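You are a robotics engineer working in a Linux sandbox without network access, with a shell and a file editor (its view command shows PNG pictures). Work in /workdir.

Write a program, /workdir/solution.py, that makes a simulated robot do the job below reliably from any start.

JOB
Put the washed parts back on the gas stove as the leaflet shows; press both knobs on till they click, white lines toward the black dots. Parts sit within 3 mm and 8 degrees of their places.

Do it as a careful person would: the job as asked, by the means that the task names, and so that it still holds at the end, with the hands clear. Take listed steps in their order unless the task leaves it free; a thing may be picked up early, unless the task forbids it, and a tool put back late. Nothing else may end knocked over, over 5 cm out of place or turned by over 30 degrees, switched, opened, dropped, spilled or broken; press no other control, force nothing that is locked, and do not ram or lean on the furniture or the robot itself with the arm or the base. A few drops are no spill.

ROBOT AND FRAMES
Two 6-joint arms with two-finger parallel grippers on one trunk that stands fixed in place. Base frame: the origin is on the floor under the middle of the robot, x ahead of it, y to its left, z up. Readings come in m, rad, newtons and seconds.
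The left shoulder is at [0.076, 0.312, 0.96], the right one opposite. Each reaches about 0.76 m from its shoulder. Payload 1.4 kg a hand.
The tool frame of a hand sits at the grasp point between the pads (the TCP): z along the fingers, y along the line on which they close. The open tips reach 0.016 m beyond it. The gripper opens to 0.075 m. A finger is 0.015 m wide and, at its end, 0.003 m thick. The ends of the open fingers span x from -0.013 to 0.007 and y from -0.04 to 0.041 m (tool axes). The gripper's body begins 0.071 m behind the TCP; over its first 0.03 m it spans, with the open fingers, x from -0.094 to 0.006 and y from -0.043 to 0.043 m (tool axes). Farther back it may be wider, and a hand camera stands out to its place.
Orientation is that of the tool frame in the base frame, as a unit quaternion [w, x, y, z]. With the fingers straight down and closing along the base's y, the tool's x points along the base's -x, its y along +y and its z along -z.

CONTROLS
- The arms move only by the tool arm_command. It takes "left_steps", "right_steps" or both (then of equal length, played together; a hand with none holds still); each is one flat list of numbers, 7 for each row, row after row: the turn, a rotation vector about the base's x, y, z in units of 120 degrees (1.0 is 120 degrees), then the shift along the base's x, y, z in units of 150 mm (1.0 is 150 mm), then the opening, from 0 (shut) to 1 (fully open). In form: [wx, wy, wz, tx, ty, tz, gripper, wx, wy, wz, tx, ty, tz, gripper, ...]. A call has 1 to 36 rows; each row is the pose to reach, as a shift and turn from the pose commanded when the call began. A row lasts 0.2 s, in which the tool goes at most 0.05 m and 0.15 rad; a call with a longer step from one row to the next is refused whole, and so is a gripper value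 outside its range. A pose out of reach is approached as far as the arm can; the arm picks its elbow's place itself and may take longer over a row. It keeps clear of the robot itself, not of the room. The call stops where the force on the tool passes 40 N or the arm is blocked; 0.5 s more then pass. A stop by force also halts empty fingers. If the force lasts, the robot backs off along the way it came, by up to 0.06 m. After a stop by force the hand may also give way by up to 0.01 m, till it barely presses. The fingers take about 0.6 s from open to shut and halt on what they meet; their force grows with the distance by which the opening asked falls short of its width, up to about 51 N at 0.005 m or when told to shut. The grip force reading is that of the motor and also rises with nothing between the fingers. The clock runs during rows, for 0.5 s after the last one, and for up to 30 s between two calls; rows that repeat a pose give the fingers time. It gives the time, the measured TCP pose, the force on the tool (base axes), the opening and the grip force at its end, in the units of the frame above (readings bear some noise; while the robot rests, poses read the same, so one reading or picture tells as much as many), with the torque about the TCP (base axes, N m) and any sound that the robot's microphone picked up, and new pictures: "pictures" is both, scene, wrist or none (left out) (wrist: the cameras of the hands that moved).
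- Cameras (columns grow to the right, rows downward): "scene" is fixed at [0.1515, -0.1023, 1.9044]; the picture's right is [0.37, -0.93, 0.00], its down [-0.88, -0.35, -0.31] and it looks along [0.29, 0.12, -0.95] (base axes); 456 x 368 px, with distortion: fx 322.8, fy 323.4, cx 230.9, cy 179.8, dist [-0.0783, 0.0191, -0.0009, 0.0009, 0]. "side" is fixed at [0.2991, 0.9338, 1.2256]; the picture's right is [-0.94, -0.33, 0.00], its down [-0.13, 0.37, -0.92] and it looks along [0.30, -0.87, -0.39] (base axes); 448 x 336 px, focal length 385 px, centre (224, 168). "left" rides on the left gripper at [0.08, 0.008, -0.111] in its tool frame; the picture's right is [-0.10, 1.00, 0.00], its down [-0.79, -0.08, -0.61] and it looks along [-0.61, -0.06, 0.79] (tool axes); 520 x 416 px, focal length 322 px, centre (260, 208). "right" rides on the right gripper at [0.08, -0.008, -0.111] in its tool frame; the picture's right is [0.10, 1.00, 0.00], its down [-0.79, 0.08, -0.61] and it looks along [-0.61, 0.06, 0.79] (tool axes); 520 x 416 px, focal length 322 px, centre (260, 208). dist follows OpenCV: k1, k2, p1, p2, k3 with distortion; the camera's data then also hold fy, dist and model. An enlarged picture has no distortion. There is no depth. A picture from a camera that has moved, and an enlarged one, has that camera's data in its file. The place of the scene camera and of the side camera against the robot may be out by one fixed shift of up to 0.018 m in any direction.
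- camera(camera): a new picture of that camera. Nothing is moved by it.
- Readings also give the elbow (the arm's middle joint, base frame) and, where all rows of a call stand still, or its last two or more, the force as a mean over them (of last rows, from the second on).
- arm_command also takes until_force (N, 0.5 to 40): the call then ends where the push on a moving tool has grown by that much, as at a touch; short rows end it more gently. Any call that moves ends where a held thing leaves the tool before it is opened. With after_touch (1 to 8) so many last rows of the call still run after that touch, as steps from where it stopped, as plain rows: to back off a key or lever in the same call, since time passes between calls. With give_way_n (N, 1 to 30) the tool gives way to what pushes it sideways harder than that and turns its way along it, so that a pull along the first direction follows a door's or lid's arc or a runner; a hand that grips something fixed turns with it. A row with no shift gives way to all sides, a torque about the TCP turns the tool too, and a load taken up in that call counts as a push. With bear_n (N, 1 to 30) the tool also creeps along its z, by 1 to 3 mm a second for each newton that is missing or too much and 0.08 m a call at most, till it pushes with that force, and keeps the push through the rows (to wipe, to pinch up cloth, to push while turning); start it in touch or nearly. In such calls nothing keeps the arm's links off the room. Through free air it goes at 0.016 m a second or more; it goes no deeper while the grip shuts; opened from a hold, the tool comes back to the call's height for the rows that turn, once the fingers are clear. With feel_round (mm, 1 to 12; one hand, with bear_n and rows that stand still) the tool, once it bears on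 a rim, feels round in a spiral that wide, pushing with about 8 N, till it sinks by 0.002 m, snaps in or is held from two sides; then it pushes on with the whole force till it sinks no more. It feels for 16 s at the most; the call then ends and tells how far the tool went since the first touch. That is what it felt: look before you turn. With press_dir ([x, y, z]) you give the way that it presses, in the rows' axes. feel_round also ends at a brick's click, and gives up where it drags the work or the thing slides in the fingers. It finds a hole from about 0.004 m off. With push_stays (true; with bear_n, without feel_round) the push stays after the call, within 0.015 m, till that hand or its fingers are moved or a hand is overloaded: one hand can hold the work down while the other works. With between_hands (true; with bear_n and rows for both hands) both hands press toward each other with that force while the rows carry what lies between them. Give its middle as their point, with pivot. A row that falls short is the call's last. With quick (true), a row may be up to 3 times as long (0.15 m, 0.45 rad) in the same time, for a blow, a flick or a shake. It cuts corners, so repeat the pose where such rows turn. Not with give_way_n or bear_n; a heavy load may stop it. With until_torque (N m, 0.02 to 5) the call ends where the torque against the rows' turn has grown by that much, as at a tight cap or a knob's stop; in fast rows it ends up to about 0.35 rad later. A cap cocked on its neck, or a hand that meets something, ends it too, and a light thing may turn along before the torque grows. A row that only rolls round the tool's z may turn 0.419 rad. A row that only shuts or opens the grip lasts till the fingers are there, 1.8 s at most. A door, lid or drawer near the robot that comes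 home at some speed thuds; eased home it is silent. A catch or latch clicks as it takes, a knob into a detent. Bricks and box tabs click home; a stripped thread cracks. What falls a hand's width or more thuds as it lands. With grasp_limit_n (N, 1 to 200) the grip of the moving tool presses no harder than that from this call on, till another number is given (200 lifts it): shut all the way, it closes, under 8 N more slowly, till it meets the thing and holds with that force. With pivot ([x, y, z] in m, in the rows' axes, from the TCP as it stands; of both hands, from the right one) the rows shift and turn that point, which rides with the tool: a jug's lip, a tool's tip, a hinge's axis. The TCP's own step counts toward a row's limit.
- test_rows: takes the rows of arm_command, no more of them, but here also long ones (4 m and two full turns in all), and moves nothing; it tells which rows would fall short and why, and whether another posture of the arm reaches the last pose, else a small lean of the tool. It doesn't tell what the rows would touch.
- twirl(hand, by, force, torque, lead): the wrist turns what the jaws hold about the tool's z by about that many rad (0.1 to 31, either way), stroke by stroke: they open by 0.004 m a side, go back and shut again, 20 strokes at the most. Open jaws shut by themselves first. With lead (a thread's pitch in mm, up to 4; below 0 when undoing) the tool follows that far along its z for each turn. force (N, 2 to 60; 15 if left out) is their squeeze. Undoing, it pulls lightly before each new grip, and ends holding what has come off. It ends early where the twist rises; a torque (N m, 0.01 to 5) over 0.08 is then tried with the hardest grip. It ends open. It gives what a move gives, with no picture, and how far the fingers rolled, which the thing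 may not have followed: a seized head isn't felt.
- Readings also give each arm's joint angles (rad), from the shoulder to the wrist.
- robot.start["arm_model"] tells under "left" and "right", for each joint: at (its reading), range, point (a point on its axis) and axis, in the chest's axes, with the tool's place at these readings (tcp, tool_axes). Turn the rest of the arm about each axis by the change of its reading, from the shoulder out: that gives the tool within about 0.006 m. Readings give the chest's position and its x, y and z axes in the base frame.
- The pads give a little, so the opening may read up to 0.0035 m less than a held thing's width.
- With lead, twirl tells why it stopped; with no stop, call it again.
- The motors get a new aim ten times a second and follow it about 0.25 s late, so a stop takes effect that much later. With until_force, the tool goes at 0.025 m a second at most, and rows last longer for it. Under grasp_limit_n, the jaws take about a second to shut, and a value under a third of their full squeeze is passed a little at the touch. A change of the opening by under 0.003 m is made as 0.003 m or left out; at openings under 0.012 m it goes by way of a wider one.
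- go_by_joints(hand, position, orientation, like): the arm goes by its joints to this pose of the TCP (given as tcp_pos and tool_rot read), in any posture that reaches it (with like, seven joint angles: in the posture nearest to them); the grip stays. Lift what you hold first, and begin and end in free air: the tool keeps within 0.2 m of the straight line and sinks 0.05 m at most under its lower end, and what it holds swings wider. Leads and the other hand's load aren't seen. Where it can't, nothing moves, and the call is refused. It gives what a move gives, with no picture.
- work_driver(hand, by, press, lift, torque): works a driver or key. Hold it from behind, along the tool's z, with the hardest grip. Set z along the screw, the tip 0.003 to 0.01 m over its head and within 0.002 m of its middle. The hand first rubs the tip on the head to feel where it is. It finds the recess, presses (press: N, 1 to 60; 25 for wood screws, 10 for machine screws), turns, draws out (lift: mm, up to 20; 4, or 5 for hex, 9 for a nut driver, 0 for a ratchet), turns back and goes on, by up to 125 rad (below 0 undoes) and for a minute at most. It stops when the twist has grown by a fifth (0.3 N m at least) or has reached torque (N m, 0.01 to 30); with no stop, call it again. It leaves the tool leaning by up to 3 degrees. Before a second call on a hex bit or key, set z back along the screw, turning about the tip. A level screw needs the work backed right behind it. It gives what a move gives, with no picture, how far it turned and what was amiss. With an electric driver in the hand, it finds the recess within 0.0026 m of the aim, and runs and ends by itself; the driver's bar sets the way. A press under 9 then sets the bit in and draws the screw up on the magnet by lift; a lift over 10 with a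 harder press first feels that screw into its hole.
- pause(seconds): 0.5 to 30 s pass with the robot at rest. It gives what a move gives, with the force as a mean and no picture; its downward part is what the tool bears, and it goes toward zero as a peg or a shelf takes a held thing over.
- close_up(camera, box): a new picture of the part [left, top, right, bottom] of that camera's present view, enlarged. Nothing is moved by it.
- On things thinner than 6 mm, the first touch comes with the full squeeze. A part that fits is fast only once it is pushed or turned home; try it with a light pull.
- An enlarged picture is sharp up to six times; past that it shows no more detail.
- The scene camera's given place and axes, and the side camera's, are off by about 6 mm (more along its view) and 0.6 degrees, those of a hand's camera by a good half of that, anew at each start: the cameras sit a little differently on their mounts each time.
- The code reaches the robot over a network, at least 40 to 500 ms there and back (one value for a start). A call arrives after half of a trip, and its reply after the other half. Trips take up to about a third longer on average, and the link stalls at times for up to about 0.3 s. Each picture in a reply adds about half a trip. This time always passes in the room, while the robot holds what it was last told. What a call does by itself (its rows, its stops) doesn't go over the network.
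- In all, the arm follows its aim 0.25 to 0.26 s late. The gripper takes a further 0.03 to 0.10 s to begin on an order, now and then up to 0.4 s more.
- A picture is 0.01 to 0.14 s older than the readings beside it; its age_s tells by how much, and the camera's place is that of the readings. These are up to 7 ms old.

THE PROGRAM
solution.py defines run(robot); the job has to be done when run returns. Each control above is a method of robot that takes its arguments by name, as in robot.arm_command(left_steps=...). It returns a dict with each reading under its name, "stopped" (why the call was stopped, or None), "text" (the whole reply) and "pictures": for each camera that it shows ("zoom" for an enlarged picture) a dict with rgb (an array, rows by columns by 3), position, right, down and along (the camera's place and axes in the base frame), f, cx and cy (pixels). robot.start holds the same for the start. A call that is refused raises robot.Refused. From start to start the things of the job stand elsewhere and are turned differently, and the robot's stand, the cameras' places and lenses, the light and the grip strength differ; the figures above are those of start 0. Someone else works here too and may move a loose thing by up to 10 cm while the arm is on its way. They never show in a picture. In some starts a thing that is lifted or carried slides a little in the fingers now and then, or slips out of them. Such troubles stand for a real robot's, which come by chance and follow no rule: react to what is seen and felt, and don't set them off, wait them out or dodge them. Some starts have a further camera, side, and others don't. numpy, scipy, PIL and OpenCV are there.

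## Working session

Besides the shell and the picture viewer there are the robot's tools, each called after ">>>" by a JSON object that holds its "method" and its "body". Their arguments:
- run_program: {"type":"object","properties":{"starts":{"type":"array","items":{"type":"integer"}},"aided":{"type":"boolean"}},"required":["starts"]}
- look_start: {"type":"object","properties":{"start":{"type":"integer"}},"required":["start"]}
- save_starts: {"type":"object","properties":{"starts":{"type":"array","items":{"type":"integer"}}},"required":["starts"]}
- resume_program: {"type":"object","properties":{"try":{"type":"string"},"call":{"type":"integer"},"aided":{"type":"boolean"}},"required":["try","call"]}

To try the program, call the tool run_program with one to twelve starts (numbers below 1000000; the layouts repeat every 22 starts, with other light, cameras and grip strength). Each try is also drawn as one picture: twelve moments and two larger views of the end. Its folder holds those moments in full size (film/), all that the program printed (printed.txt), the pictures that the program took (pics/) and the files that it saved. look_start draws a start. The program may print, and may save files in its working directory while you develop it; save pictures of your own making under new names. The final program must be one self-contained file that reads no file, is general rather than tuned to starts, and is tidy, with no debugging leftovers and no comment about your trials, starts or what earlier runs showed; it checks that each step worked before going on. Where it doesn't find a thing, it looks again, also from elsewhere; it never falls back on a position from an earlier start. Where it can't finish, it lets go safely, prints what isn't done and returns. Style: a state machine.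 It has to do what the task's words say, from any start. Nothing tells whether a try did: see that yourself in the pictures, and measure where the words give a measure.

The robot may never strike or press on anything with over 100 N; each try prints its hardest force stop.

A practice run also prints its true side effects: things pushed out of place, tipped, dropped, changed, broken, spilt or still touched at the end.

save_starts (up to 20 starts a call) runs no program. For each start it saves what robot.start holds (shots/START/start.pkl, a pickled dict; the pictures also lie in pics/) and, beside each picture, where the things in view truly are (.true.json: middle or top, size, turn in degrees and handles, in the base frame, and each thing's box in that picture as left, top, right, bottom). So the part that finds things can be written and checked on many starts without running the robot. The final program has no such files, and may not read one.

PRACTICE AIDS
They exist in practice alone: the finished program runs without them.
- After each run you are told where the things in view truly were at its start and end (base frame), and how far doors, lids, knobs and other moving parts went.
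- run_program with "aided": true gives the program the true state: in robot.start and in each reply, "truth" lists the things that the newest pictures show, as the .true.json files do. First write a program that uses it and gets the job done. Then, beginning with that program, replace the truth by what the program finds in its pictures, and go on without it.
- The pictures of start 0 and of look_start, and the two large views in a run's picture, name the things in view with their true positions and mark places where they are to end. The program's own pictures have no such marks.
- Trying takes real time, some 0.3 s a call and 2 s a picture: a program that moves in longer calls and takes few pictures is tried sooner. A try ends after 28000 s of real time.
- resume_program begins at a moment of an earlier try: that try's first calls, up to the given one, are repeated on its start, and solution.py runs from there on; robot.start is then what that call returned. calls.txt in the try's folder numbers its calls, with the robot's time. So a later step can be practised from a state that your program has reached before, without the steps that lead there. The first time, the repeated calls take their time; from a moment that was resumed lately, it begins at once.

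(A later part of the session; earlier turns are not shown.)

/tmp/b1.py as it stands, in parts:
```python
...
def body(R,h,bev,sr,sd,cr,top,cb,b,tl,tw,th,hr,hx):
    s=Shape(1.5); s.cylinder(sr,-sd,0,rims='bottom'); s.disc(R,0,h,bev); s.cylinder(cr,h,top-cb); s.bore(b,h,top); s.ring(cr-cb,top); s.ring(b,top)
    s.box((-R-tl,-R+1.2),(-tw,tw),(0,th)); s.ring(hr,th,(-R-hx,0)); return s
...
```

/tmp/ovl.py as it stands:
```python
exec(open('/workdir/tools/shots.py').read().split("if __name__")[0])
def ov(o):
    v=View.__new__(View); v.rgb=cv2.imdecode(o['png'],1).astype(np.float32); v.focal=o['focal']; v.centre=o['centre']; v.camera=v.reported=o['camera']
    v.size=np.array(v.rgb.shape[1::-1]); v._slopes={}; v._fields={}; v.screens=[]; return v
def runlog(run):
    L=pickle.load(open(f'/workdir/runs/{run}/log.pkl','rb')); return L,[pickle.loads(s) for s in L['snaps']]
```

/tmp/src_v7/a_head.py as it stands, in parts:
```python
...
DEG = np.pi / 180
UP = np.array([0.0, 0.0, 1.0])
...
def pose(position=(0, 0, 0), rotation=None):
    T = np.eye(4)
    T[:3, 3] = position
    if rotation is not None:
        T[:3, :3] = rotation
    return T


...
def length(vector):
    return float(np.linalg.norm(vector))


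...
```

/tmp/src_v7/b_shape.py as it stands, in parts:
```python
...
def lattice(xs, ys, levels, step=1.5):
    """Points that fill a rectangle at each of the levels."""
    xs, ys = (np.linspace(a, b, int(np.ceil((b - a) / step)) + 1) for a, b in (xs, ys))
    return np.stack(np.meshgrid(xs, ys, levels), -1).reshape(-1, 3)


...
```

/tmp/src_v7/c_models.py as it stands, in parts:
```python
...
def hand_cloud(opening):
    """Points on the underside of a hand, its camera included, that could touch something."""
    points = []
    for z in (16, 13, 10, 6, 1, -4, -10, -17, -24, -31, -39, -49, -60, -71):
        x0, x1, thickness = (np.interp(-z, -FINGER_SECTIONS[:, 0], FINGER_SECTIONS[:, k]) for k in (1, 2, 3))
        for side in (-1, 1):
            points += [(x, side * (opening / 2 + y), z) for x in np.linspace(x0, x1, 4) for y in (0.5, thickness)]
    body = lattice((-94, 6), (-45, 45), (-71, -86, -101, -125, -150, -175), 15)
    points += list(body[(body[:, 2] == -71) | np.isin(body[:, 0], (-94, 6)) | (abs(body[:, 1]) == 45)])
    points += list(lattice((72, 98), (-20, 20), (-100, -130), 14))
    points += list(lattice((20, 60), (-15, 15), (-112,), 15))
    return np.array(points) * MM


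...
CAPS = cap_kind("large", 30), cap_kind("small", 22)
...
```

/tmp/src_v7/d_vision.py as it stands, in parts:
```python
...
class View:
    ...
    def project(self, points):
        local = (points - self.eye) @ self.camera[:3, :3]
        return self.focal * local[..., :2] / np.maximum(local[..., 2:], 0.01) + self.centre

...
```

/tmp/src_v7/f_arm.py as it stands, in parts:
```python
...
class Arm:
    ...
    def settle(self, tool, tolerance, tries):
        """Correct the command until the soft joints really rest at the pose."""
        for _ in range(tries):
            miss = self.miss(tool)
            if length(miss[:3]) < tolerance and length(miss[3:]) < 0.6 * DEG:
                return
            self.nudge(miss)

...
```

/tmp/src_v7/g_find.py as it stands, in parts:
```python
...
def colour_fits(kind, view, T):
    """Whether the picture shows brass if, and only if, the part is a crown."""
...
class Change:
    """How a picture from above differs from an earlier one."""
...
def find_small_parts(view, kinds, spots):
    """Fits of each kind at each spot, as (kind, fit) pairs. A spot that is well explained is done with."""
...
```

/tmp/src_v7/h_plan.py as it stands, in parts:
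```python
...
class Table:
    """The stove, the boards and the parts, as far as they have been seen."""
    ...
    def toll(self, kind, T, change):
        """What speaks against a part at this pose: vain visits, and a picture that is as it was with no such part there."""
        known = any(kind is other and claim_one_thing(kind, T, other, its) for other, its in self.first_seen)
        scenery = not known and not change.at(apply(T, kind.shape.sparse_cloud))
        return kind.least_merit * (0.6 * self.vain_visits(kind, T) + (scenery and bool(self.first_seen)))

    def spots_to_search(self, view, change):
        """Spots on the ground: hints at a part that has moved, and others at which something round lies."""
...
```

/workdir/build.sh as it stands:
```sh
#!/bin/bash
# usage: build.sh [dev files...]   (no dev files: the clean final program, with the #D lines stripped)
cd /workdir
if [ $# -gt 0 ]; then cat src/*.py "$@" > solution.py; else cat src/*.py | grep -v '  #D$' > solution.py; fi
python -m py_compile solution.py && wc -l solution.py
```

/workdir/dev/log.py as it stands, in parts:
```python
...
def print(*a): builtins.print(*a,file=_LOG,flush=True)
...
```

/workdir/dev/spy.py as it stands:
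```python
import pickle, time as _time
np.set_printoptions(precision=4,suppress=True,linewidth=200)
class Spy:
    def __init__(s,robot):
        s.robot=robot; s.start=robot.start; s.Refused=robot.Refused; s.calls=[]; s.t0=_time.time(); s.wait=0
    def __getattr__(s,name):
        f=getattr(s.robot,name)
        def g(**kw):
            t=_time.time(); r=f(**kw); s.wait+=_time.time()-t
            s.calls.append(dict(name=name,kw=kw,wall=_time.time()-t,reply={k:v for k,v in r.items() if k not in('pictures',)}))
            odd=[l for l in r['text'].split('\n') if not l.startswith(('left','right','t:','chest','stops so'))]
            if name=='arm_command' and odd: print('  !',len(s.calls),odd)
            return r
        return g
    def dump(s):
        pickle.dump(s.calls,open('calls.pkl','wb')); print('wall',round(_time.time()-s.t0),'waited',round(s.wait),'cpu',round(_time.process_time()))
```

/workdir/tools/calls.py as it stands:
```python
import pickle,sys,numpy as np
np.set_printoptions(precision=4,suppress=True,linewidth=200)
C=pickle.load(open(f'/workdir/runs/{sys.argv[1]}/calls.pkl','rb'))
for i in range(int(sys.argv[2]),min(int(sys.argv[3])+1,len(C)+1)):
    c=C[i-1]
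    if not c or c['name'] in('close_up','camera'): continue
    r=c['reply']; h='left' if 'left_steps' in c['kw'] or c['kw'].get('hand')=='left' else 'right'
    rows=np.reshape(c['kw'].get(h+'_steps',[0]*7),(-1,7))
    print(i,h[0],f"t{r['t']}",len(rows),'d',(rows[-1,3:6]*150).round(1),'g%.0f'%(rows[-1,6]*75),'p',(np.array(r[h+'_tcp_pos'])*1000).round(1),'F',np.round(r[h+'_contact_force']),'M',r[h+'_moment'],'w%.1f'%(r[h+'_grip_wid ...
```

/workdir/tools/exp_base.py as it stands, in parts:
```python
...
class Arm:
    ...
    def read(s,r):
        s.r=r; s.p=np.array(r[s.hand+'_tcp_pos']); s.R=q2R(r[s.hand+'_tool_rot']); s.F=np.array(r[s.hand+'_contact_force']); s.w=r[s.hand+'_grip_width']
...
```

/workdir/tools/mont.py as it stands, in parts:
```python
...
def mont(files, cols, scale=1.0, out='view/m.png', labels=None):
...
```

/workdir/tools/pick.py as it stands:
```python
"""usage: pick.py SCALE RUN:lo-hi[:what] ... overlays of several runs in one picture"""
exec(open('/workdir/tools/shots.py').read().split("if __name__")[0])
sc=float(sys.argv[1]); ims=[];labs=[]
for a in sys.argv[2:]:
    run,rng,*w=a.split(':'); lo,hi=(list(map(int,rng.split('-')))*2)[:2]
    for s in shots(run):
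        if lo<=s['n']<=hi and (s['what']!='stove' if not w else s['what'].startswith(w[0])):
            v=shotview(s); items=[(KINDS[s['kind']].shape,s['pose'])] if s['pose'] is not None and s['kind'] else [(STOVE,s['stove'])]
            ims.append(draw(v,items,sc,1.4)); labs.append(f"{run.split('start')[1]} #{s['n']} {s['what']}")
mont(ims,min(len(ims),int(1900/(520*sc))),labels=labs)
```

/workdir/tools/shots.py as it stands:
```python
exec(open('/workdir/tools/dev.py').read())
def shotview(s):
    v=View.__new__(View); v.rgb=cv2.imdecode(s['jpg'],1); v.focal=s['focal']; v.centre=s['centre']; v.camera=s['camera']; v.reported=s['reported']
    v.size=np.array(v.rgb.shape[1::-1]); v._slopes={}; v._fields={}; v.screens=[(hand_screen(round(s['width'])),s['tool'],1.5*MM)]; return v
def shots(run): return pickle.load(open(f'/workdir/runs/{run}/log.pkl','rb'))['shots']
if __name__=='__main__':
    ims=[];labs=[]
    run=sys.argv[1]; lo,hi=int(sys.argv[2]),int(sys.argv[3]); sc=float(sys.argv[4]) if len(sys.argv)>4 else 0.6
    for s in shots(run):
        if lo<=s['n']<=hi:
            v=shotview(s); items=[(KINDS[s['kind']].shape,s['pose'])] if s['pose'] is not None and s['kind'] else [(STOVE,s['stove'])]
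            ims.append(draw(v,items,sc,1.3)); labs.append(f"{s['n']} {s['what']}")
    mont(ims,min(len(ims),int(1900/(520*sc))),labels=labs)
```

```bash
cd /workdir && cat > /tmp/q1.py <<'EOF'
exec(open('/tmp/ovl.py').read())
L,sn=runlog('022_start1'); first=ov(L['overviews'][0]); d0=[x for x in sn if x['table']][0]['table']
ims=[]
for o in L['overviews']:
    if not 320<o['n']<356: continue
    view=ov(o); before=[x for x in sn if x['n']<o['n']][-1]
    d=before['table']; tb=Table(d['stove'],d['boards'])
    for p,x in zip(tb.parts,d['parts']): p.__dict__.update(x)
    tb.first_view=first; tb.first_seen=[(p.kind,x['pose']) for p,x in zip(tb.parts,d0['parts'])]
    ch=Change(view,first); hints,spots=tb.spots_to_search(view,ch)
    print(o['n'],len(hints),len(spots),tb.parts[4].not_found_at)
    found=find_small_parts(view,[CAPS[0]],spots+hints)
    for k,f in sorted(found,key=lambda p:-p[1].merit)[:4]: print('  ',f.pose[:3,3].round(3),round(f.score,2),round(f.merit),tb.toll(k,f.pose,ch),colour_fits(k,view,f.pose))
    im=np.clip(view.rgb[:,:,::-1],0,255).astype(np.uint8).copy()
    for s in spots: cv2.circle(im,tuple(np.rint(view.project(s+0.018*UP)).astype(int).tolist()),4,(0,255,0),1)
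    for s in hints: cv2.circle(im,tuple(np.rint(view.project(s+0.018*UP)).astype(int).tolist()),6,(0,0,255),1)
    ims.append(im[:,:700])
mont(ims,2)
EOF
rm -f view/m.png; python /tmp/q1.py
```

```text
326 5 30 [array([0.4714, 0.3178, 0.7939])]
   [0.512 0.286 0.786] 0.89 143 0.0 True
   [0.798 0.355 0.795] 0.49 59 0.0 True
   [0.796 0.355 0.793] 0.46 52 0.0 True
   [0.796 0.355 0.794] 0.46 52 0.0 True
352 5 31 [array([0.4714, 0.3178, 0.7939]), array([0.5151, 0.293 , 0.7934])]
   [0.547 0.273 0.786] 0.89 144 0.0 True
   [0.822 0.364 0.797] 0.54 49 0.0 True
   [ 0.566 -0.283  0.801] 0.47 41 26.0 True
   [ 0.565 -0.283  0.802] 0.47 41 26.0 True
```

```bash
cd /workdir && cat > /tmp/q2.py <<'EOF'
import re,glob,numpy as np
R=[]
for f in sorted(glob.glob('runs/01[5-7]*/log.txt')+glob.glob('runs/02*/log.txt')):
    name=''
    for l in open(f):
        if l.startswith('=='): name=l[3:30]
        if l.strip().startswith('take ['):
            v=[np.array(x.split(),float) for x in re.findall(r'\[([^]]*)\]',l)]
            R.append((f.split('/')[1],name,v))
F=np.array([r[2][2] for r in R]); lag=np.array([r[2][1] for r in R]); m=np.array([r[2][0] for r in R])
print(len(R),'Fz pct',np.percentile(F[:,2],[1,50,90,95,99,100]),'|F|',np.percentile(np.linalg.norm(F,axis=1),[50,90,99,100]))
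print('lag',np.percentile(np.linalg.norm(lag,axis=1),[50,90,99,100]))
for r in R:
    if r[2][2][2]>6: print(r[0],r[1],*r[2])
EOF
python /tmp/q2.py
```

```text
710 Fz pct [-3.    1.    3.    3.   22.91 31.  ] |F| [ 5.09901951 10.24695077 25.23285017 34.6554469 ]
lag [ 1.97103993  3.69160491 12.86671133 31.83614298]
016_start20 gas knob of the right burne [-0.8 -1.5  1.1 -0.2  0.  -0.2] [ 1.5  4.3 -7.1] [-5.  3.  9.]
016_start33 small burner cap of the rig [-0.9 -0.1  0.3  0.5  0.  -0.4] [ 1.8 -0.5 -2.2] [-20.  -2.  23.]
020_start42 gas knob of the right burne [-0.1 -1.6  1.3 -0.4 -0.1 -0.1] [ 2.1  4.9 -6.4] [ 4. -2.  8.]
020_start46 small burner cap of the rig [-0.6  1.   0.4  0.3  0.2  0. ] [ 3.5 -3.3 -1.9] [-8.  5. 20.]
021_start10 large burner crown of the l [ 0.1 -1.1  2.   0.1  0.3 -0.4] [-0.6  4.8 -7.9] [-7. -7. 12.]
022_start0 large burner crown of the l [-1.1  1.8  1.3  0.7  0.5  0.2] [ 5.  -7.2 -9.9] [ 4.  7. 23.]
022_start0 large burner cap of the lef [ 3.3 -2.5  3.4 -0.8 -1.9 -0.5] [-17.9   1.2 -26.3] [-8.  4. 31.]
022_start0 large burner cap of the lef [ 1.4  1.4  2.   0.3 -0.   0.3] [ -3.8 -11.5  -9. ] [-6. 11. 22.]
022_start1 large burner cap of the lef [-0.   1.1  2.3 -0.   0.1  0.1] [ -0.5  -7.5 -13.8] [-9. 12. 26.]
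022_start1 large burner cap of the lef [ 2.2  0.4  1.2  0.  -0.6  0.1] [ -6.1  -6.9 -11.6] [-10.   6.  30.]
022_start1 large burner cap of the lef [ 1.8 -1.6  1.7 -0.5 -0.7  0.1] [ -0.2  -4.5 -15.4] [-10.  11.  29.]
022_start1 large burner cap of the lef [ 2.1  0.9  3.  -0.  -1.4 -0.2] [ -4.  -10.2 -13.2] [-9.  8. 29.]
022_start3 small burner cap of the rig [-0.2 -2.5 -1.  -1.   1.1 -0.4] [ 0.7 15.3 -8.4] [ -6. -18.  29.]
022_start5 gas knob of the left burner [-1.   0.6  1.3 -0.3  0.4  0.3] [ 6.  -2.8 -6.2] [-11.   5.  16.]
```

```bash
cd /workdir && for r in 016_start33 020_start46 020_start42 016_start20; do grep -n -B4 "take \[.*F \[.* \(2[03]\|[89]\)\.\]" runs/$r/log.txt | cut -c1-140 | head -8; done
```

```text
224-#177 plan
225-#177 approach g1 lean30 w74.9 F[-4 3 0] c3.7 tw0
226-  #179 approach s0.75 m69 [2.5 -3.8 -0.4 0.1 -1.3 0.1] tilt34
227-#179 take
228:      take [-0.9 -0.1  0.3  0.5  0.  -0.4] lag [ 1.8 -0.5 -2.2] F [-20.  -2.  23.]
270-#288 plan
271-#288 approach g0 lean30 w62.1 F[0 1 -2] c0.8 tw0
272-  #292 approach s0.86 m87 [4.4 5.9 0.0 0.2 0.0 0.4] tilt41
273-#292 take
274:      take [-0.6  1.   0.4  0.3  0.2  0. ] lag [ 3.5 -3.3 -1.9] F [-8.  5. 20.]
467-#488 plan
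468-#488 approach g0 lean18 w75.0 F[-6 4 1] c1.4 tw15
469-  #491 approach s0.64 m90 [-0.8 -2.6 2.0 0.7 -0.1 1.0] tilt1
470-#491 take
471:      take [-0.1 -1.6  1.3 -0.4 -0.1 -0.1] lag [ 2.1  4.9 -6.4] F [ 4. -2.  8.]
500-#389 plan
501-#389 approach g0 lean18 w74.5 F[-5 3 1] c1.5 tw15
502-  #391 approach s0.73 m109 [-0.5 -2.0 2.0 0.3 -0.2 0.8] tilt1
503-#391 take
504:      take [-0.8 -1.5  1.1 -0.2  0.  -0.2] lag [ 1.5  4.3 -7.1] F [-5.  3.  9.]
```

```bash
cd /workdir && python tools/calls.py 016_start33 178 186; python tools/calls.py 020_start46 290 299; rm -f view/m.png; python tools/pick.py 0.9 016_start33:175-190 020_start46:286-300
```

```text
178 r t307.2 20 d [-38.2 -12.9 -49.8] g54 p [ 368.3 -464.4  778.7] F [-1.  2.  3.] M [0.03, 0.06, -0.04] w53.8 gf 0.1   
180 r t308.9 3 d [ 19.2   4.5 -14.2] g54 p [ 387.7 -458.8  765.1] F [-3.  1.  3.] M [0.04, 0.03, 0.04] w53.8 gf 0.0   
181 r t309.7 1 d [ 3.5 -0.2 -3.1] g54 p [ 391.7 -459.6  762.4] F [-3.  1.  3.] M [0.01, -0.02, 0.07] w53.8 gf 0.1   
182 r t310.5 1 d [ 2.5  2.1 -2.6] g54 p [ 393.  -458.4  760.7] F [-13.  -2.  12.] M [0.16, 0.26, 0.39] w53.6 gf 0.0   
183 r t311.3 1 d [ 1.2  0.9 -0.9] g54 p [ 393.1 -457.9  760.4] F [-16.  -7.  19.] M [0.26, 0.51, 0.51] w53.6 gf 0.1   
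184 r t312.1 1 d [ 1.1  0.4 -0.6] g54 p [ 393.3 -457.6  760.1] F [-20.  -2.  23.] M [0.15, 0.5, 0.56] w53.6 gf 0.1   
185 r t313.8 2 d [0. 0. 0.] g0 p [ 396.5 -454.8  759.4] F [-6. -1.  7.] M [0.07, -0.03, 0.01] w41.8 gf 55.7   
186 r t315.0 3 d [ 1.6  3.2 19.6] g0 p [ 396.6 -454.3  774.8] F [ 0.  1. -3.] M [-0.03, -0.02, -0.02] w41.8 gf 55.6   
290 r t582.3 16 d [  7.1  -2.5 -13.5] g62 p [ 383.9 -573.5  811. ] F [-3.  2.  2.] M [-0.01, -0.01, 0.06] w62.1 gf 0.1   
291 r t584.5 1 d [0 0 0] g0 p [ 384.  -573.5  811.1] F [-2.  2.  2.] M [0.0, -0.01, 0.03] w62.1 gf 0.1 {'seconds': 1.3}  
293 r t587.1 3 d [ 11.6  -2.9 -20.2] g62 p [ 393.7 -575.6  789.3] F [-2.  2.  1.] M [0.05, 0.01, 0.03] w62.1 gf 0.0   
294 r t588.2 1 d [ 3.9 -3.3 -4.3] g62 p [ 397.8 -579.4  785.4] F [-3.  2.  2.] M [0.05, 0.03, 0.01] w62.1 gf 0.2   
295 r t589.3 1 d [ 1.  -1.  -3.9] g62 p [ 398.2 -579.5  783. ] F [-8.  3.  9.] M [0.17, 0.3, 0.12] w62.1 gf 0.1   
296 r t590.5 1 d [ 0.6 -0.9 -1.5] g62 p [ 398.4 -579.6  782.3] F [-10.   7.  16.] M [0.4, 0.59, 0.06] w61.8 gf 0.0   
297 r t591.6 1 d [ 0.4 -0.8 -0.8] g62 p [ 398.3 -579.5  781.8] F [-8.  5. 20.] M [0.64, 0.88, 0.08] w61.8 gf 0.0   
298 r t593.9 2 d [0. 0. 0.] g0 p [ 399.2 -580.   779.3] F [-3.  0.  8.] M [0.21, 0.13, 0.12] w42.1 gf 52.1   
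299 r t595.4 3 d [-2.5  2.6 17.8] g0 p [ 398.2 -579.6  796.1] F [ 1. -2. -4.] M [-0.01, -0.05, 0.03] w42.1 gf 52.0   
```

```bash
cd /workdir && python - <<'EOF'
import re
p='src/c_models.py'; s=open(p).read()
old='''    body = lattice((-94, 6), (-45, 45), (-71, -86, -101, -125, -150, -175), 15)
    points += list(body[(body[:, 2] == -71) | np.isin(body[:, 0], (-94, 6)) | (abs(body[:, 1]) == 45)])
'''
new='''    body = lattice((-101, 6), (-47, 47), (-65, -83, -101, -125, -150, -175), 15)    # with room for the wrist to give
    points += list(body[(body[:, 2] == -65) | np.isin(body[:, 0], (-101, 6)) | (abs(body[:, 1]) == 47)])
'''
assert old in s; open(p,'w').write(s.replace(old,new))
p='src/f_arm.py'; s=open(p).read()
old='''        """Correct the command until the soft joints really rest at the pose."""
        for _ in range(tries):
            miss = self.miss(tool)
            if length(miss[:3]) < tolerance and length(miss[3:]) < 0.6 * DEG:
                return
'''
new='''        """Correct the command until the soft joints really rest at the pose, or the hand bears on something."""
        for _ in range(tries):
            miss = self.miss(tool)
            if length(miss[:3]) < tolerance and length(miss[3:]) < 0.6 * DEG or miss[2] < 0 and self.force[2] > 14:
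                return
'''
assert old in s; open(p,'w').write(s.replace(old,new))
EOF
(python tools/replan.py runs/020_start* > /tmp/rp1b.txt 2>&1 &  python tools/replan.py runs/016_start* > /tmp/rp2b.txt 2>&1; wait); diff /tmp/rp1.txt /tmp/rp1b.txt; diff /tmp/rp2.txt /tmp/rp2b.txt
```

```text
(no output)
```

```bash
cd /workdir && ./build.sh dev/spy.py dev/log.py
```

```text
2195 solution.py
```

>>> {"method": "run_program", "body": {"starts": [50,51,52,53,54,55,56,57,58,59,60,61]}}

```text
start 50: the program ran to its end; ended at 803 s after 506 calls; force stops 0; side effects: none; picture: runs/023_start50/film.png
truly, at the start (base frame, m): large burner body middle [0.568, 0.481, 0.759], turned 166.0 degrees; large burner crown middle [0.526, -0.417, 0.76], turned -109.0 degrees; large burner cap middle [0.465, 0.285, 0.759], turned -90.0 degrees; pan support middle [0.693, 0.314, 0.775], turned 175.0 degrees; small burner body middle [0.533, -0.287, 0.771], turned 0.0 degrees; small burner crown middle [0.444, 0.392, 0.76], turned -123.0 degrees; small burner cap middle [0.432, -0.353, 0.759], turned 143.0 degrees; pan support middle [0.704, -0.377, 0.775], turned 101.0 degrees; gas knob middle [0.54, 0.273, 0.764], turned -20.0 degrees; gas knob middle [0.426, -0.455, 0.758], turned -171.0 degrees; burner parts board middle [0.58, 0.335, 0.75], turned -90.0 degrees; stove parts board middle [0.561, -0.333, 0.75], turned -90.0 degrees; gas stove middle [0.6, 0.0, 0.784], turned -90.0 degrees
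truly, at the end (base frame, m): large burner body middle [0.613, 0.092, 0.808], turned -90.0 degrees; large burner crown middle [0.621, 0.091, 0.827], turned -27.0 degrees; large burner cap middle [0.62, 0.091, 0.836], turned -38.0 degrees; pan support middle [0.622, 0.091, 0.832], turned 180.0 degrees; small burner body middle [0.612, -0.091, 0.808], turned -90.0 degrees; small burner crown middle [0.621, -0.092, 0.827], turned -118.0 degrees; small burner cap middle [0.622, -0.091, 0.836], turned 114.0 degrees; pan support middle [0.622, -0.092, 0.832], turned 90.0 degrees; gas knob middle [0.499, 0.092, 0.824], turned -91.0 degrees; gas knob middle [0.499, -0.092, 0.824], turned -89.0 degrees
seated XXXXXXXXXX tries 2112111111

start 51: the program ran to its end; ended at 816 s after 537 calls; force stops 0; side effects: none; picture: runs/023_start51/film.png
truly, at the start (base frame, m): large burner body middle [0.516, 0.391, 0.771], turned 174.0 degrees; large burner crown middle [0.402, -0.307, 0.756], turned -129.0 degrees; large burner cap middle [0.451, 0.277, 0.759], turned -141.0 degrees; pan support middle [0.733, 0.332, 0.775], turned -84.0 degrees; small burner body middle [0.552, -0.338, 0.771], turned 0.0 degrees; small burner crown middle [0.412, 0.384, 0.756], turned -45.0 degrees; small burner cap middle [0.402, -0.194, 0.747], turned -3.0 degrees; pan support middle [0.704, -0.461, 0.775], turned 73.0 degrees; gas knob middle [0.539, 0.256, 0.764], turned 124.0 degrees; gas knob middle [0.496, -0.531, 0.752], turned -33.0 degrees; stove parts board middle [0.58, -0.385, 0.75], turned -90.0 degrees
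truly, at the end (base frame, m): large burner body middle [0.612, 0.042, 0.808], turned -90.0 degrees; large burner crown middle [0.621, 0.041, 0.827], turned -30.0 degrees; large burner cap middle [0.622, 0.041, 0.836], turned -121.0 degrees; pan support middle [0.622, 0.042, 0.832], turned -90.0 degrees; small burner body middle [0.613, -0.142, 0.808], turned -90.0 degrees; small burner crown middle [0.62, -0.142, 0.827], turned -172.0 degrees; small burner cap middle [0.62, -0.142, 0.836], turned 28.0 degrees; pan support middle [0.622, -0.143, 0.832], turned 90.0 degrees; gas knob middle [0.499, 0.042, 0.824], turned -89.0 degrees; gas knob middle [0.499, -0.142, 0.824], turned -89.0 degrees
seated XXXXXXXXXX tries 2112111321 sur7

start 52: the program ran to its end; ended at 722 s after 482 calls; force stops 0; side effects: none; picture: runs/023_start52/film.png
truly, at the start (base frame, m): large burner body middle [0.547, 0.417, 0.759], turned -74.0 degrees; large burner crown middle [0.436, -0.347, 0.76], turned 106.0 degrees; large burner cap middle [0.463, 0.299, 0.759], turned 98.0 degrees; pan support middle [0.714, 0.309, 0.775], turned 20.0 degrees; small burner body middle [0.552, -0.338, 0.771], turned 0.0 degrees; small burner crown middle [0.38, 0.305, 0.748], turned -83.0 degrees; small burner cap middle [0.438, -0.485, 0.759], turned -45.0 degrees; pan support middle [0.748, -0.427, 0.775], turned -21.0 degrees; gas knob middle [0.532, 0.285, 0.764], turned 167.0 degrees; gas knob middle [0.535, -0.516, 0.752], turned -89.0 degrees; stove parts board middle [0.58, -0.385, 0.75], turned -90.0 degrees; burner parts board middle [0.568, 0.28, 0.75], turned -94.0 degrees
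truly, at the end (base frame, m): large burner body middle [0.612, 0.042, 0.808], turned -90.0 degrees; large burner crown middle [0.62, 0.042, 0.827], turned -166.0 degrees; large burner cap middle [0.621, 0.042, 0.836], turned 126.0 degrees; pan support middle [0.622, 0.042, 0.832], turned 0.0 degrees; small burner body middle [0.613, -0.142, 0.808], turned -90.0 degrees; small burner crown middle [0.622, -0.141, 0.827], turned -78.0 degrees; small burner cap middle [0.623, -0.141, 0.836], turned 83.0 degrees; pan support middle [0.621, -0.141, 0.832], turned 0.0 degrees; gas knob middle [0.499, 0.042, 0.824], turned -90.0 degrees; gas knob middle [0.499, -0.142, 0.824], turned -90.0 degrees
seated XXXXXXXXXX tries 1113112111 sur6

start 53: the program ran to its end; ended at 1406 s after 789 calls; force stops 0; side effects: none; picture: runs/023_start53/film.png
truly, at the start (base frame, m): large burner body middle [0.592, 0.362, 0.759], turned 5.0 degrees; large burner crown middle [0.529, -0.592, 0.748], turned 13.0 degrees; large burner cap middle [0.458, 0.175, 0.759], turned -82.0 degrees; pan support middle [0.687, 0.22, 0.775], turned 178.0 degrees; small burner body middle [0.552, -0.388, 0.771], turned 0.0 degrees; small burner crown middle [0.418, 0.34, 0.755], turned 17.0 degrees; small burner cap middle [0.424, -0.526, 0.759], turned -146.0 degrees; pan support middle [0.735, -0.482, 0.775], turned 140.0 degrees; gas knob middle [0.538, 0.183, 0.764], turned 132.0 degrees; gas knob middle [0.44, -0.414, 0.764], turned 133.0 degrees; stove parts board middle [0.58, -0.435, 0.75], turned -90.0 degrees; burner parts board middle [0.565, 0.24, 0.75], turned -82.0 degrees
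truly, at the end (base frame, m): large burner body middle [0.612, -0.008, 0.808], turned -89.0 degrees; large burner crown middle [0.62, -0.008, 0.827], turned 41.0 degrees; large burner cap middle [0.62, -0.008, 0.836], turned -144.0 degrees; pan support middle [0.621, -0.009, 0.832], turned 180.0 degrees; small burner body middle [0.612, -0.192, 0.808], turned -90.0 degrees; small burner crown middle [0.62, -0.192, 0.827], turned -41.0 degrees; small burner cap middle [0.621, -0.192, 0.836], turned -168.0 degrees; pan support middle [0.622, -0.192, 0.832], turned 180.0 degrees; gas knob middle [0.499, -0.008, 0.824], turned -91.0 degrees; gas knob middle [0.499, -0.192, 0.824], turned -90.0 degrees
seated XXXXXXXXXX tries 1512211221 rec1 let1 sur1 sur1 rec7 let7 sur7 ret8 ret8 ret8 ret8 ret8 ret8 ret8

start 54: the program ran to its end; ended at 657 s after 462 calls; force stops 0; side effects: none; picture: runs/023_start54/film.png
truly, at the start (base frame, m): large burner body middle [0.552, 0.282, 0.771], turned 0.0 degrees; large burner crown middle [0.43, -0.381, 0.76], turned 179.0 degrees; large burner cap middle [0.46, 0.214, 0.759], turned 123.0 degrees; pan support middle [0.74, 0.249, 0.775], turned 152.0 degrees; small burner body middle [0.552, -0.388, 0.771], turned 0.0 degrees; small burner crown middle [0.404, 0.103, 0.748], turned 93.0 degrees; small burner cap middle [0.634, -0.35, 0.759], turned 4.0 degrees; pan support middle [0.675, -0.51, 0.775], turned -88.0 degrees; gas knob middle [0.54, 0.173, 0.764], turned -20.0 degrees; gas knob middle [0.424, -0.551, 0.759], turned -50.0 degrees; stove parts board middle [0.58, -0.435, 0.75], turned -90.0 degrees
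truly, at the end (base frame, m): large burner body middle [0.612, -0.008, 0.808], turned -90.0 degrees; large burner crown middle [0.62, -0.008, 0.827], turned 173.0 degrees; large burner cap middle [0.621, -0.008, 0.836], turned 103.0 degrees; pan support middle [0.622, -0.008, 0.832], turned -180.0 degrees; small burner body middle [0.612, -0.192, 0.808], turned -90.0 degrees; small burner crown middle [0.62, -0.193, 0.827], turned 84.0 degrees; small burner cap middle [0.62, -0.193, 0.836], turned 4.0 degrees; pan support middle [0.621, -0.192, 0.832], turned -90.0 degrees; gas knob middle [0.499, -0.008, 0.824], turned -91.0 degrees; gas knob middle [0.499, -0.192, 0.824], turned -90.0 degrees
seated XXXXXXXXXX tries 1111113111 sur6

start 55: the program ran to its end; ended at 1137 s after 583 calls; force stops 0; side effects: none; picture: runs/023_start55/film.png
truly, at the start (base frame, m): large burner body middle [0.495, 0.39, 0.759], turned -141.0 degrees; large burner crown middle [0.593, -0.58, 0.748], turned 140.0 degrees; large burner cap middle [0.464, 0.191, 0.759], turned -90.0 degrees; pan support middle [0.726, 0.305, 0.775], turned 146.0 degrees; small burner body middle [0.552, -0.389, 0.771], turned 0.0 degrees; small burner crown middle [0.427, 0.268, 0.76], turned 155.0 degrees; small burner cap middle [0.404, -0.454, 0.753], turned -4.0 degrees; pan support middle [0.663, -0.435, 0.781], turned -90.0 degrees; gas knob middle [0.539, 0.179, 0.764], turned -20.0 degrees; gas knob middle [0.42, -0.211, 0.752], turned 106.0 degrees; stove parts board middle [0.58, -0.435, 0.75], turned -90.0 degrees; burner parts board middle [0.579, 0.241, 0.75], turned -90.0 degrees
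truly, at the end (base frame, m): large burner body middle [0.613, -0.009, 0.808], turned -89.0 degrees; large burner crown middle [0.622, -0.008, 0.827], turned -145.0 degrees; large burner cap middle [0.622, -0.008, 0.836], turned -110.0 degrees; pan support middle [0.622, -0.008, 0.832], turned 180.0 degrees; small burner body middle [0.612, -0.192, 0.808], turned -90.0 degrees; small burner crown middle [0.62, -0.193, 0.827], turned 149.0 degrees; small burner cap middle [0.62, -0.193, 0.836], turned 141.0 degrees; pan support middle [0.621, -0.193, 0.832], turned -90.0 degrees; gas knob middle [0.499, -0.008, 0.824], turned -91.0 degrees; gas knob middle [0.499, -0.192, 0.824], turned -90.0 degrees
seated XXXXXXXXXX tries 1112211112 rec3 let3 sur3 sur4 ret8 ret9

start 56: the program ran to its end; ended at 705 s after 507 calls; force stops 0; side effects: none; picture: runs/023_start56/film.png
truly, at the start (base frame, m): large burner body middle [0.458, 0.373, 0.76], turned -88.0 degrees; large burner crown middle [0.401, -0.161, 0.748], turned 52.0 degrees; large burner cap middle [0.462, 0.19, 0.759], turned -92.0 degrees; pan support middle [0.624, 0.316, 0.776], turned 7.0 degrees; small burner body middle [0.552, -0.388, 0.771], turned 0.0 degrees; small burner crown middle [0.419, 0.032, 0.748], turned -3.0 degrees; small burner cap middle [0.45, -0.554, 0.752], turned 172.0 degrees; pan support middle [0.703, -0.501, 0.775], turned -179.0 degrees; gas knob middle [0.536, 0.175, 0.764], turned -22.0 degrees; gas knob middle [0.415, -0.306, 0.752], turned -71.0 degrees; gas stove middle [0.6, -0.1, 0.784], turned -90.0 degrees; burner parts board middle [0.578, 0.235, 0.75], turned -92.0 degrees
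truly, at the end (base frame, m): large burner body middle [0.613, -0.008, 0.808], turned -90.0 degrees; large burner crown middle [0.621, -0.009, 0.827], turned 108.0 degrees; large burner cap middle [0.621, -0.009, 0.836], turned -124.0 degrees; pan support middle [0.622, -0.008, 0.832], turned 0.0 degrees; small burner body middle [0.612, -0.192, 0.808], turned -90.0 degrees; small burner crown middle [0.62, -0.192, 0.827], turned -7.0 degrees; small burner cap middle [0.62, -0.193, 0.836], turned -99.0 degrees; pan support middle [0.622, -0.193, 0.832], turned 180.0 degrees; gas knob middle [0.499, -0.008, 0.824], turned -91.0 degrees; gas knob middle [0.499, -0.192, 0.824], turned -89.0 degrees
seated XXXXXXXXXX tries 2111111111 ret9

start 57: the program ran to its end; ended at 784 s after 563 calls; force stops 0; side effects: none; picture: runs/023_start57/film.png
truly, at the start (base frame, m): large burner body middle [0.554, 0.456, 0.759], turned 110.0 degrees; large burner crown middle [0.4, -0.179, 0.748], turned 149.0 degrees; large burner cap middle [0.461, 0.278, 0.759], turned -91.0 degrees; pan support middle [0.722, 0.35, 0.775], turned -41.0 degrees; small burner body middle [0.562, -0.326, 0.771], turned 4.0 degrees; small burner crown middle [0.435, 0.439, 0.757], turned -116.0 degrees; small burner cap middle [0.49, -0.486, 0.747], turned -11.0 degrees; pan support middle [0.745, -0.38, 0.775], turned -41.0 degrees; gas knob middle [0.532, 0.291, 0.764], turned -56.0 degrees; gas knob middle [0.483, -0.406, 0.764], turned 15.0 degrees; stove parts board middle [0.58, -0.335, 0.75], turned -90.0 degrees; burner parts board middle [0.577, 0.325, 0.75], turned -91.0 degrees
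truly, at the end (base frame, m): large burner body middle [0.612, 0.093, 0.808], turned -90.0 degrees; large burner crown middle [0.62, 0.092, 0.827], turned -155.0 degrees; large burner cap middle [0.62, 0.092, 0.836], turned -158.0 degrees; pan support middle [0.622, 0.092, 0.832], turned 0.0 degrees; small burner body middle [0.612, -0.092, 0.808], turned -91.0 degrees; small burner crown middle [0.62, -0.092, 0.827], turned 143.0 degrees; small burner cap middle [0.619, -0.092, 0.836], turned 100.0 degrees; pan support middle [0.622, -0.091, 0.832], turned 0.0 degrees; gas knob middle [0.499, 0.092, 0.824], turned -89.0 degrees; gas knob middle [0.499, -0.092, 0.824], turned -90.0 degrees
truly, parts that move: brown carton back bottom flap turns from 90 (shut) to 0 (open) degrees: 0 at the start, 0 to 0 on the way, 0 at the end; brown carton left bottom flap turns from 90 (shut) to 0 (open) degrees: 0 at the start, 0 to 0 on the way, 0 at the end
seated XXXXXXXXXX tries 2112211111

start 58: the program ran to its end; ended at 889 s after 585 calls; force stops 0; side effects: none; picture: runs/023_start58/film.png
truly, at the start (base frame, m): large burner body middle [0.432, 0.433, 0.76], turned 148.0 degrees; large burner crown middle [0.559, -0.471, 0.76], turned 91.0 degrees; large burner cap middle [0.465, 0.235, 0.759], turned -90.0 degrees; pan support middle [0.663, 0.285, 0.781], turned -90.0 degrees; small burner body middle [0.552, -0.339, 0.771], turned 0.0 degrees; small burner crown middle [0.601, 0.426, 0.748], turned 66.0 degrees; small burner cap middle [0.402, -0.448, 0.75], turned -125.0 degrees; pan support middle [0.747, -0.429, 0.775], turned -22.0 degrees; gas knob middle [0.553, 0.255, 0.764], turned 22.0 degrees; gas knob middle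 [0.453, -0.524, 0.752], turned 78.0 degrees; stove parts board middle [0.58, -0.385, 0.75], turned -90.0 degrees; burner parts board middle [0.58, 0.285, 0.75], turned -90.0 degrees
truly, at the end (base frame, m): large burner body middle [0.612, 0.042, 0.808], turned -89.0 degrees; large burner crown middle [0.621, 0.042, 0.827], turned 168.0 degrees; large burner cap middle [0.621, 0.042, 0.836], turned -55.0 degrees; pan support middle [0.622, 0.043, 0.832], turned -90.0 degrees; small burner body middle [0.612, -0.142, 0.808], turned -90.0 degrees; small burner crown middle [0.62, -0.143, 0.827], turned -80.0 degrees; small burner cap middle [0.62, -0.143, 0.836], turned -104.0 degrees; pan support middle [0.622, -0.142, 0.832], turned 0.0 degrees; gas knob middle [0.499, 0.042, 0.824], turned -89.0 degrees; gas knob middle [0.499, -0.142, 0.824], turned -90.0 degrees
seated XXXXXXXXXX tries 2112111131 sur8 ret8

start 59: the program ran to its end; ended at 919 s after 516 calls; force stops 0; side effects: none; picture: runs/023_start59/film.png
truly, at the start (base frame, m): large burner body middle [0.554, 0.372, 0.759], turned -167.0 degrees; large burner crown middle [0.409, -0.298, 0.748], turned 177.0 degrees; large burner cap middle [0.516, 0.151, 0.759], turned 130.0 degrees; pan support middle [0.726, 0.284, 0.775], turned 43.0 degrees; small burner body middle [0.552, -0.388, 0.771], turned 0.0 degrees; small burner crown middle [0.432, 0.35, 0.754], turned -102.0 degrees; small burner cap middle [0.507, -0.499, 0.759], turned 158.0 degrees; pan support middle [0.699, -0.532, 0.775], turned 129.0 degrees; gas knob middle [0.532, 0.238, 0.764], turned 90.0 degrees; gas knob middle [0.398, -0.494, 0.758], turned 36.0 degrees; stove parts board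 middle [0.58, -0.435, 0.75], turned -90.0 degrees; burner parts board middle [0.577, 0.233, 0.75], turned -88.0 degrees
truly, at the end (base frame, m): large burner body middle [0.613, -0.008, 0.808], turned -90.0 degrees; large burner crown middle [0.62, -0.008, 0.827], turned -92.0 degrees; large burner cap middle [0.62, -0.007, 0.836], turned 124.0 degrees; pan support middle [0.622, -0.008, 0.832], turned 0.0 degrees; small burner body middle [0.612, -0.191, 0.808], turned -90.0 degrees; small burner crown middle [0.62, -0.191, 0.827], turned 175.0 degrees; small burner cap middle [0.619, -0.192, 0.836], turned -139.0 degrees; pan support middle [0.622, -0.192, 0.832], turned -180.0 degrees; gas knob middle [0.499, -0.008, 0.824], turned -89.0 degrees; gas knob middle [0.499, -0.192, 0.824], turned -90.0 degrees
truly, parts that move: brown carton back bottom flap turns from 90 (shut) to 0 (open) degrees: 0 at the start, 0 to 0 on the way, 0 at the end; brown carton right bottom flap turns from 90 (shut) to 0 (open) degrees: -0 at the start, -0 to -0 on the way, -0 at the end; brown carton left bottom flap turns from 90 (shut) to 0 (open) degrees: 0 at the start, 0 to 0 on the way, 0 at the end; brown carton front bottom flap turns from 90 (shut) to 0 (open) degrees: 0 at the start, 0 to 0 on the way, 0 at the end
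seated XXXXXXXXXX tries 1112111111 ret8 ret8 ret8

start 60: the program ran to its end; ended at 788 s after 527 calls; force stops 0; side effects: none; picture: runs/023_start60/film.png
truly, at the start (base frame, m): large burner body middle [0.551, 0.34, 0.771], turned 2.0 degrees; large burner crown middle [0.48, -0.3, 0.76], turned 177.0 degrees; large burner cap middle [0.468, 0.241, 0.759], turned -88.0 degrees; pan support middle [0.718, 0.371, 0.775], turned 147.0 degrees; small burner body middle [0.552, -0.339, 0.771], turned 0.0 degrees; small burner crown middle [0.418, 0.106, 0.748], turned -14.0 degrees; small burner cap middle [0.399, -0.116, 0.747], turned -72.0 degrees; pan support middle [0.711, -0.412, 0.775], turned -170.0 degrees; gas knob middle [0.541, 0.257, 0.764], turned -141.0 degrees; gas knob middle [0.447, -0.382, 0.764], turned 40.0 degrees; stove parts board middle [0.58, -0.385, 0.75], turned -90.0 degrees
truly, at the end (base frame, m): large burner body middle [0.612, 0.041, 0.808], turned -90.0 degrees; large burner crown middle [0.621, 0.041, 0.827], turned 171.0 degrees; large burner cap middle [0.621, 0.041, 0.836], turned -138.0 degrees; pan support middle [0.622, 0.041, 0.832], turned -180.0 degrees; small burner body middle [0.613, -0.142, 0.808], turned -90.0 degrees; small burner crown middle [0.622, -0.142, 0.827], turned -8.0 degrees; small burner cap middle [0.623, -0.141, 0.836], turned -41.0 degrees; pan support middle [0.622, -0.142, 0.832], turned -180.0 degrees; gas knob middle [0.499, 0.042, 0.824], turned -91.0 degrees; gas knob middle [0.499, -0.142, 0.824], turned -90.0 degrees
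seated XXXXXXXXXX tries 1111113111 sur6

start 61: the program ran to its end; ended at 679 s after 485 calls; force stops 0; side effects: none; picture: runs/023_start61/film.png
truly, at the start (base frame, m): large burner body middle [0.532, 0.425, 0.759], turned 100.0 degrees; large burner crown middle [0.405, -0.367, 0.757], turned 176.0 degrees; large burner cap middle [0.464, 0.237, 0.759], turned -86.0 degrees; pan support middle [0.658, 0.3, 0.781], turned -86.0 degrees; small burner body middle [0.552, -0.338, 0.771], turned 0.0 degrees; small burner crown middle [0.415, 0.105, 0.748], turned -73.0 degrees; small burner cap middle [0.416, -0.211, 0.747], turned 77.0 degrees; pan support middle [0.7, -0.424, 0.775], turned -163.0 degrees; gas knob middle [0.54, 0.23, 0.764], turned -16.0 degrees; gas knob middle [0.473, -0.436, 0.764], turned 37.0 degrees; gas stove middle [0.6, -0.05, 0.784], turned -90.0 degrees; burner parts board middle [0.575, 0.295, 0.75], turned -86.0 degrees; stove parts board middle [0.58, -0.385, 0.75], turned -90.0 degrees
truly, at the end (base frame, m): large burner body middle [0.612, 0.042, 0.808], turned -90.0 degrees; large burner crown middle [0.62, 0.042, 0.827], turned -70.0 degrees; large burner cap middle [0.62, 0.041, 0.836], turned -146.0 degrees; pan support middle [0.622, 0.042, 0.832], turned -90.0 degrees; small burner body middle [0.612, -0.142, 0.808], turned -89.0 degrees; small burner crown middle [0.62, -0.142, 0.827], turned -58.0 degrees; small burner cap middle [0.619, -0.142, 0.836], turned 123.0 degrees; pan support middle [0.622, -0.142, 0.832], turned 180.0 degrees; gas knob middle [0.499, 0.042, 0.824], turned -91.0 degrees; gas knob middle [0.499, -0.142, 0.824], turned -90.0 degrees
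seated XXXXXXXXXX tries 2111111111
```

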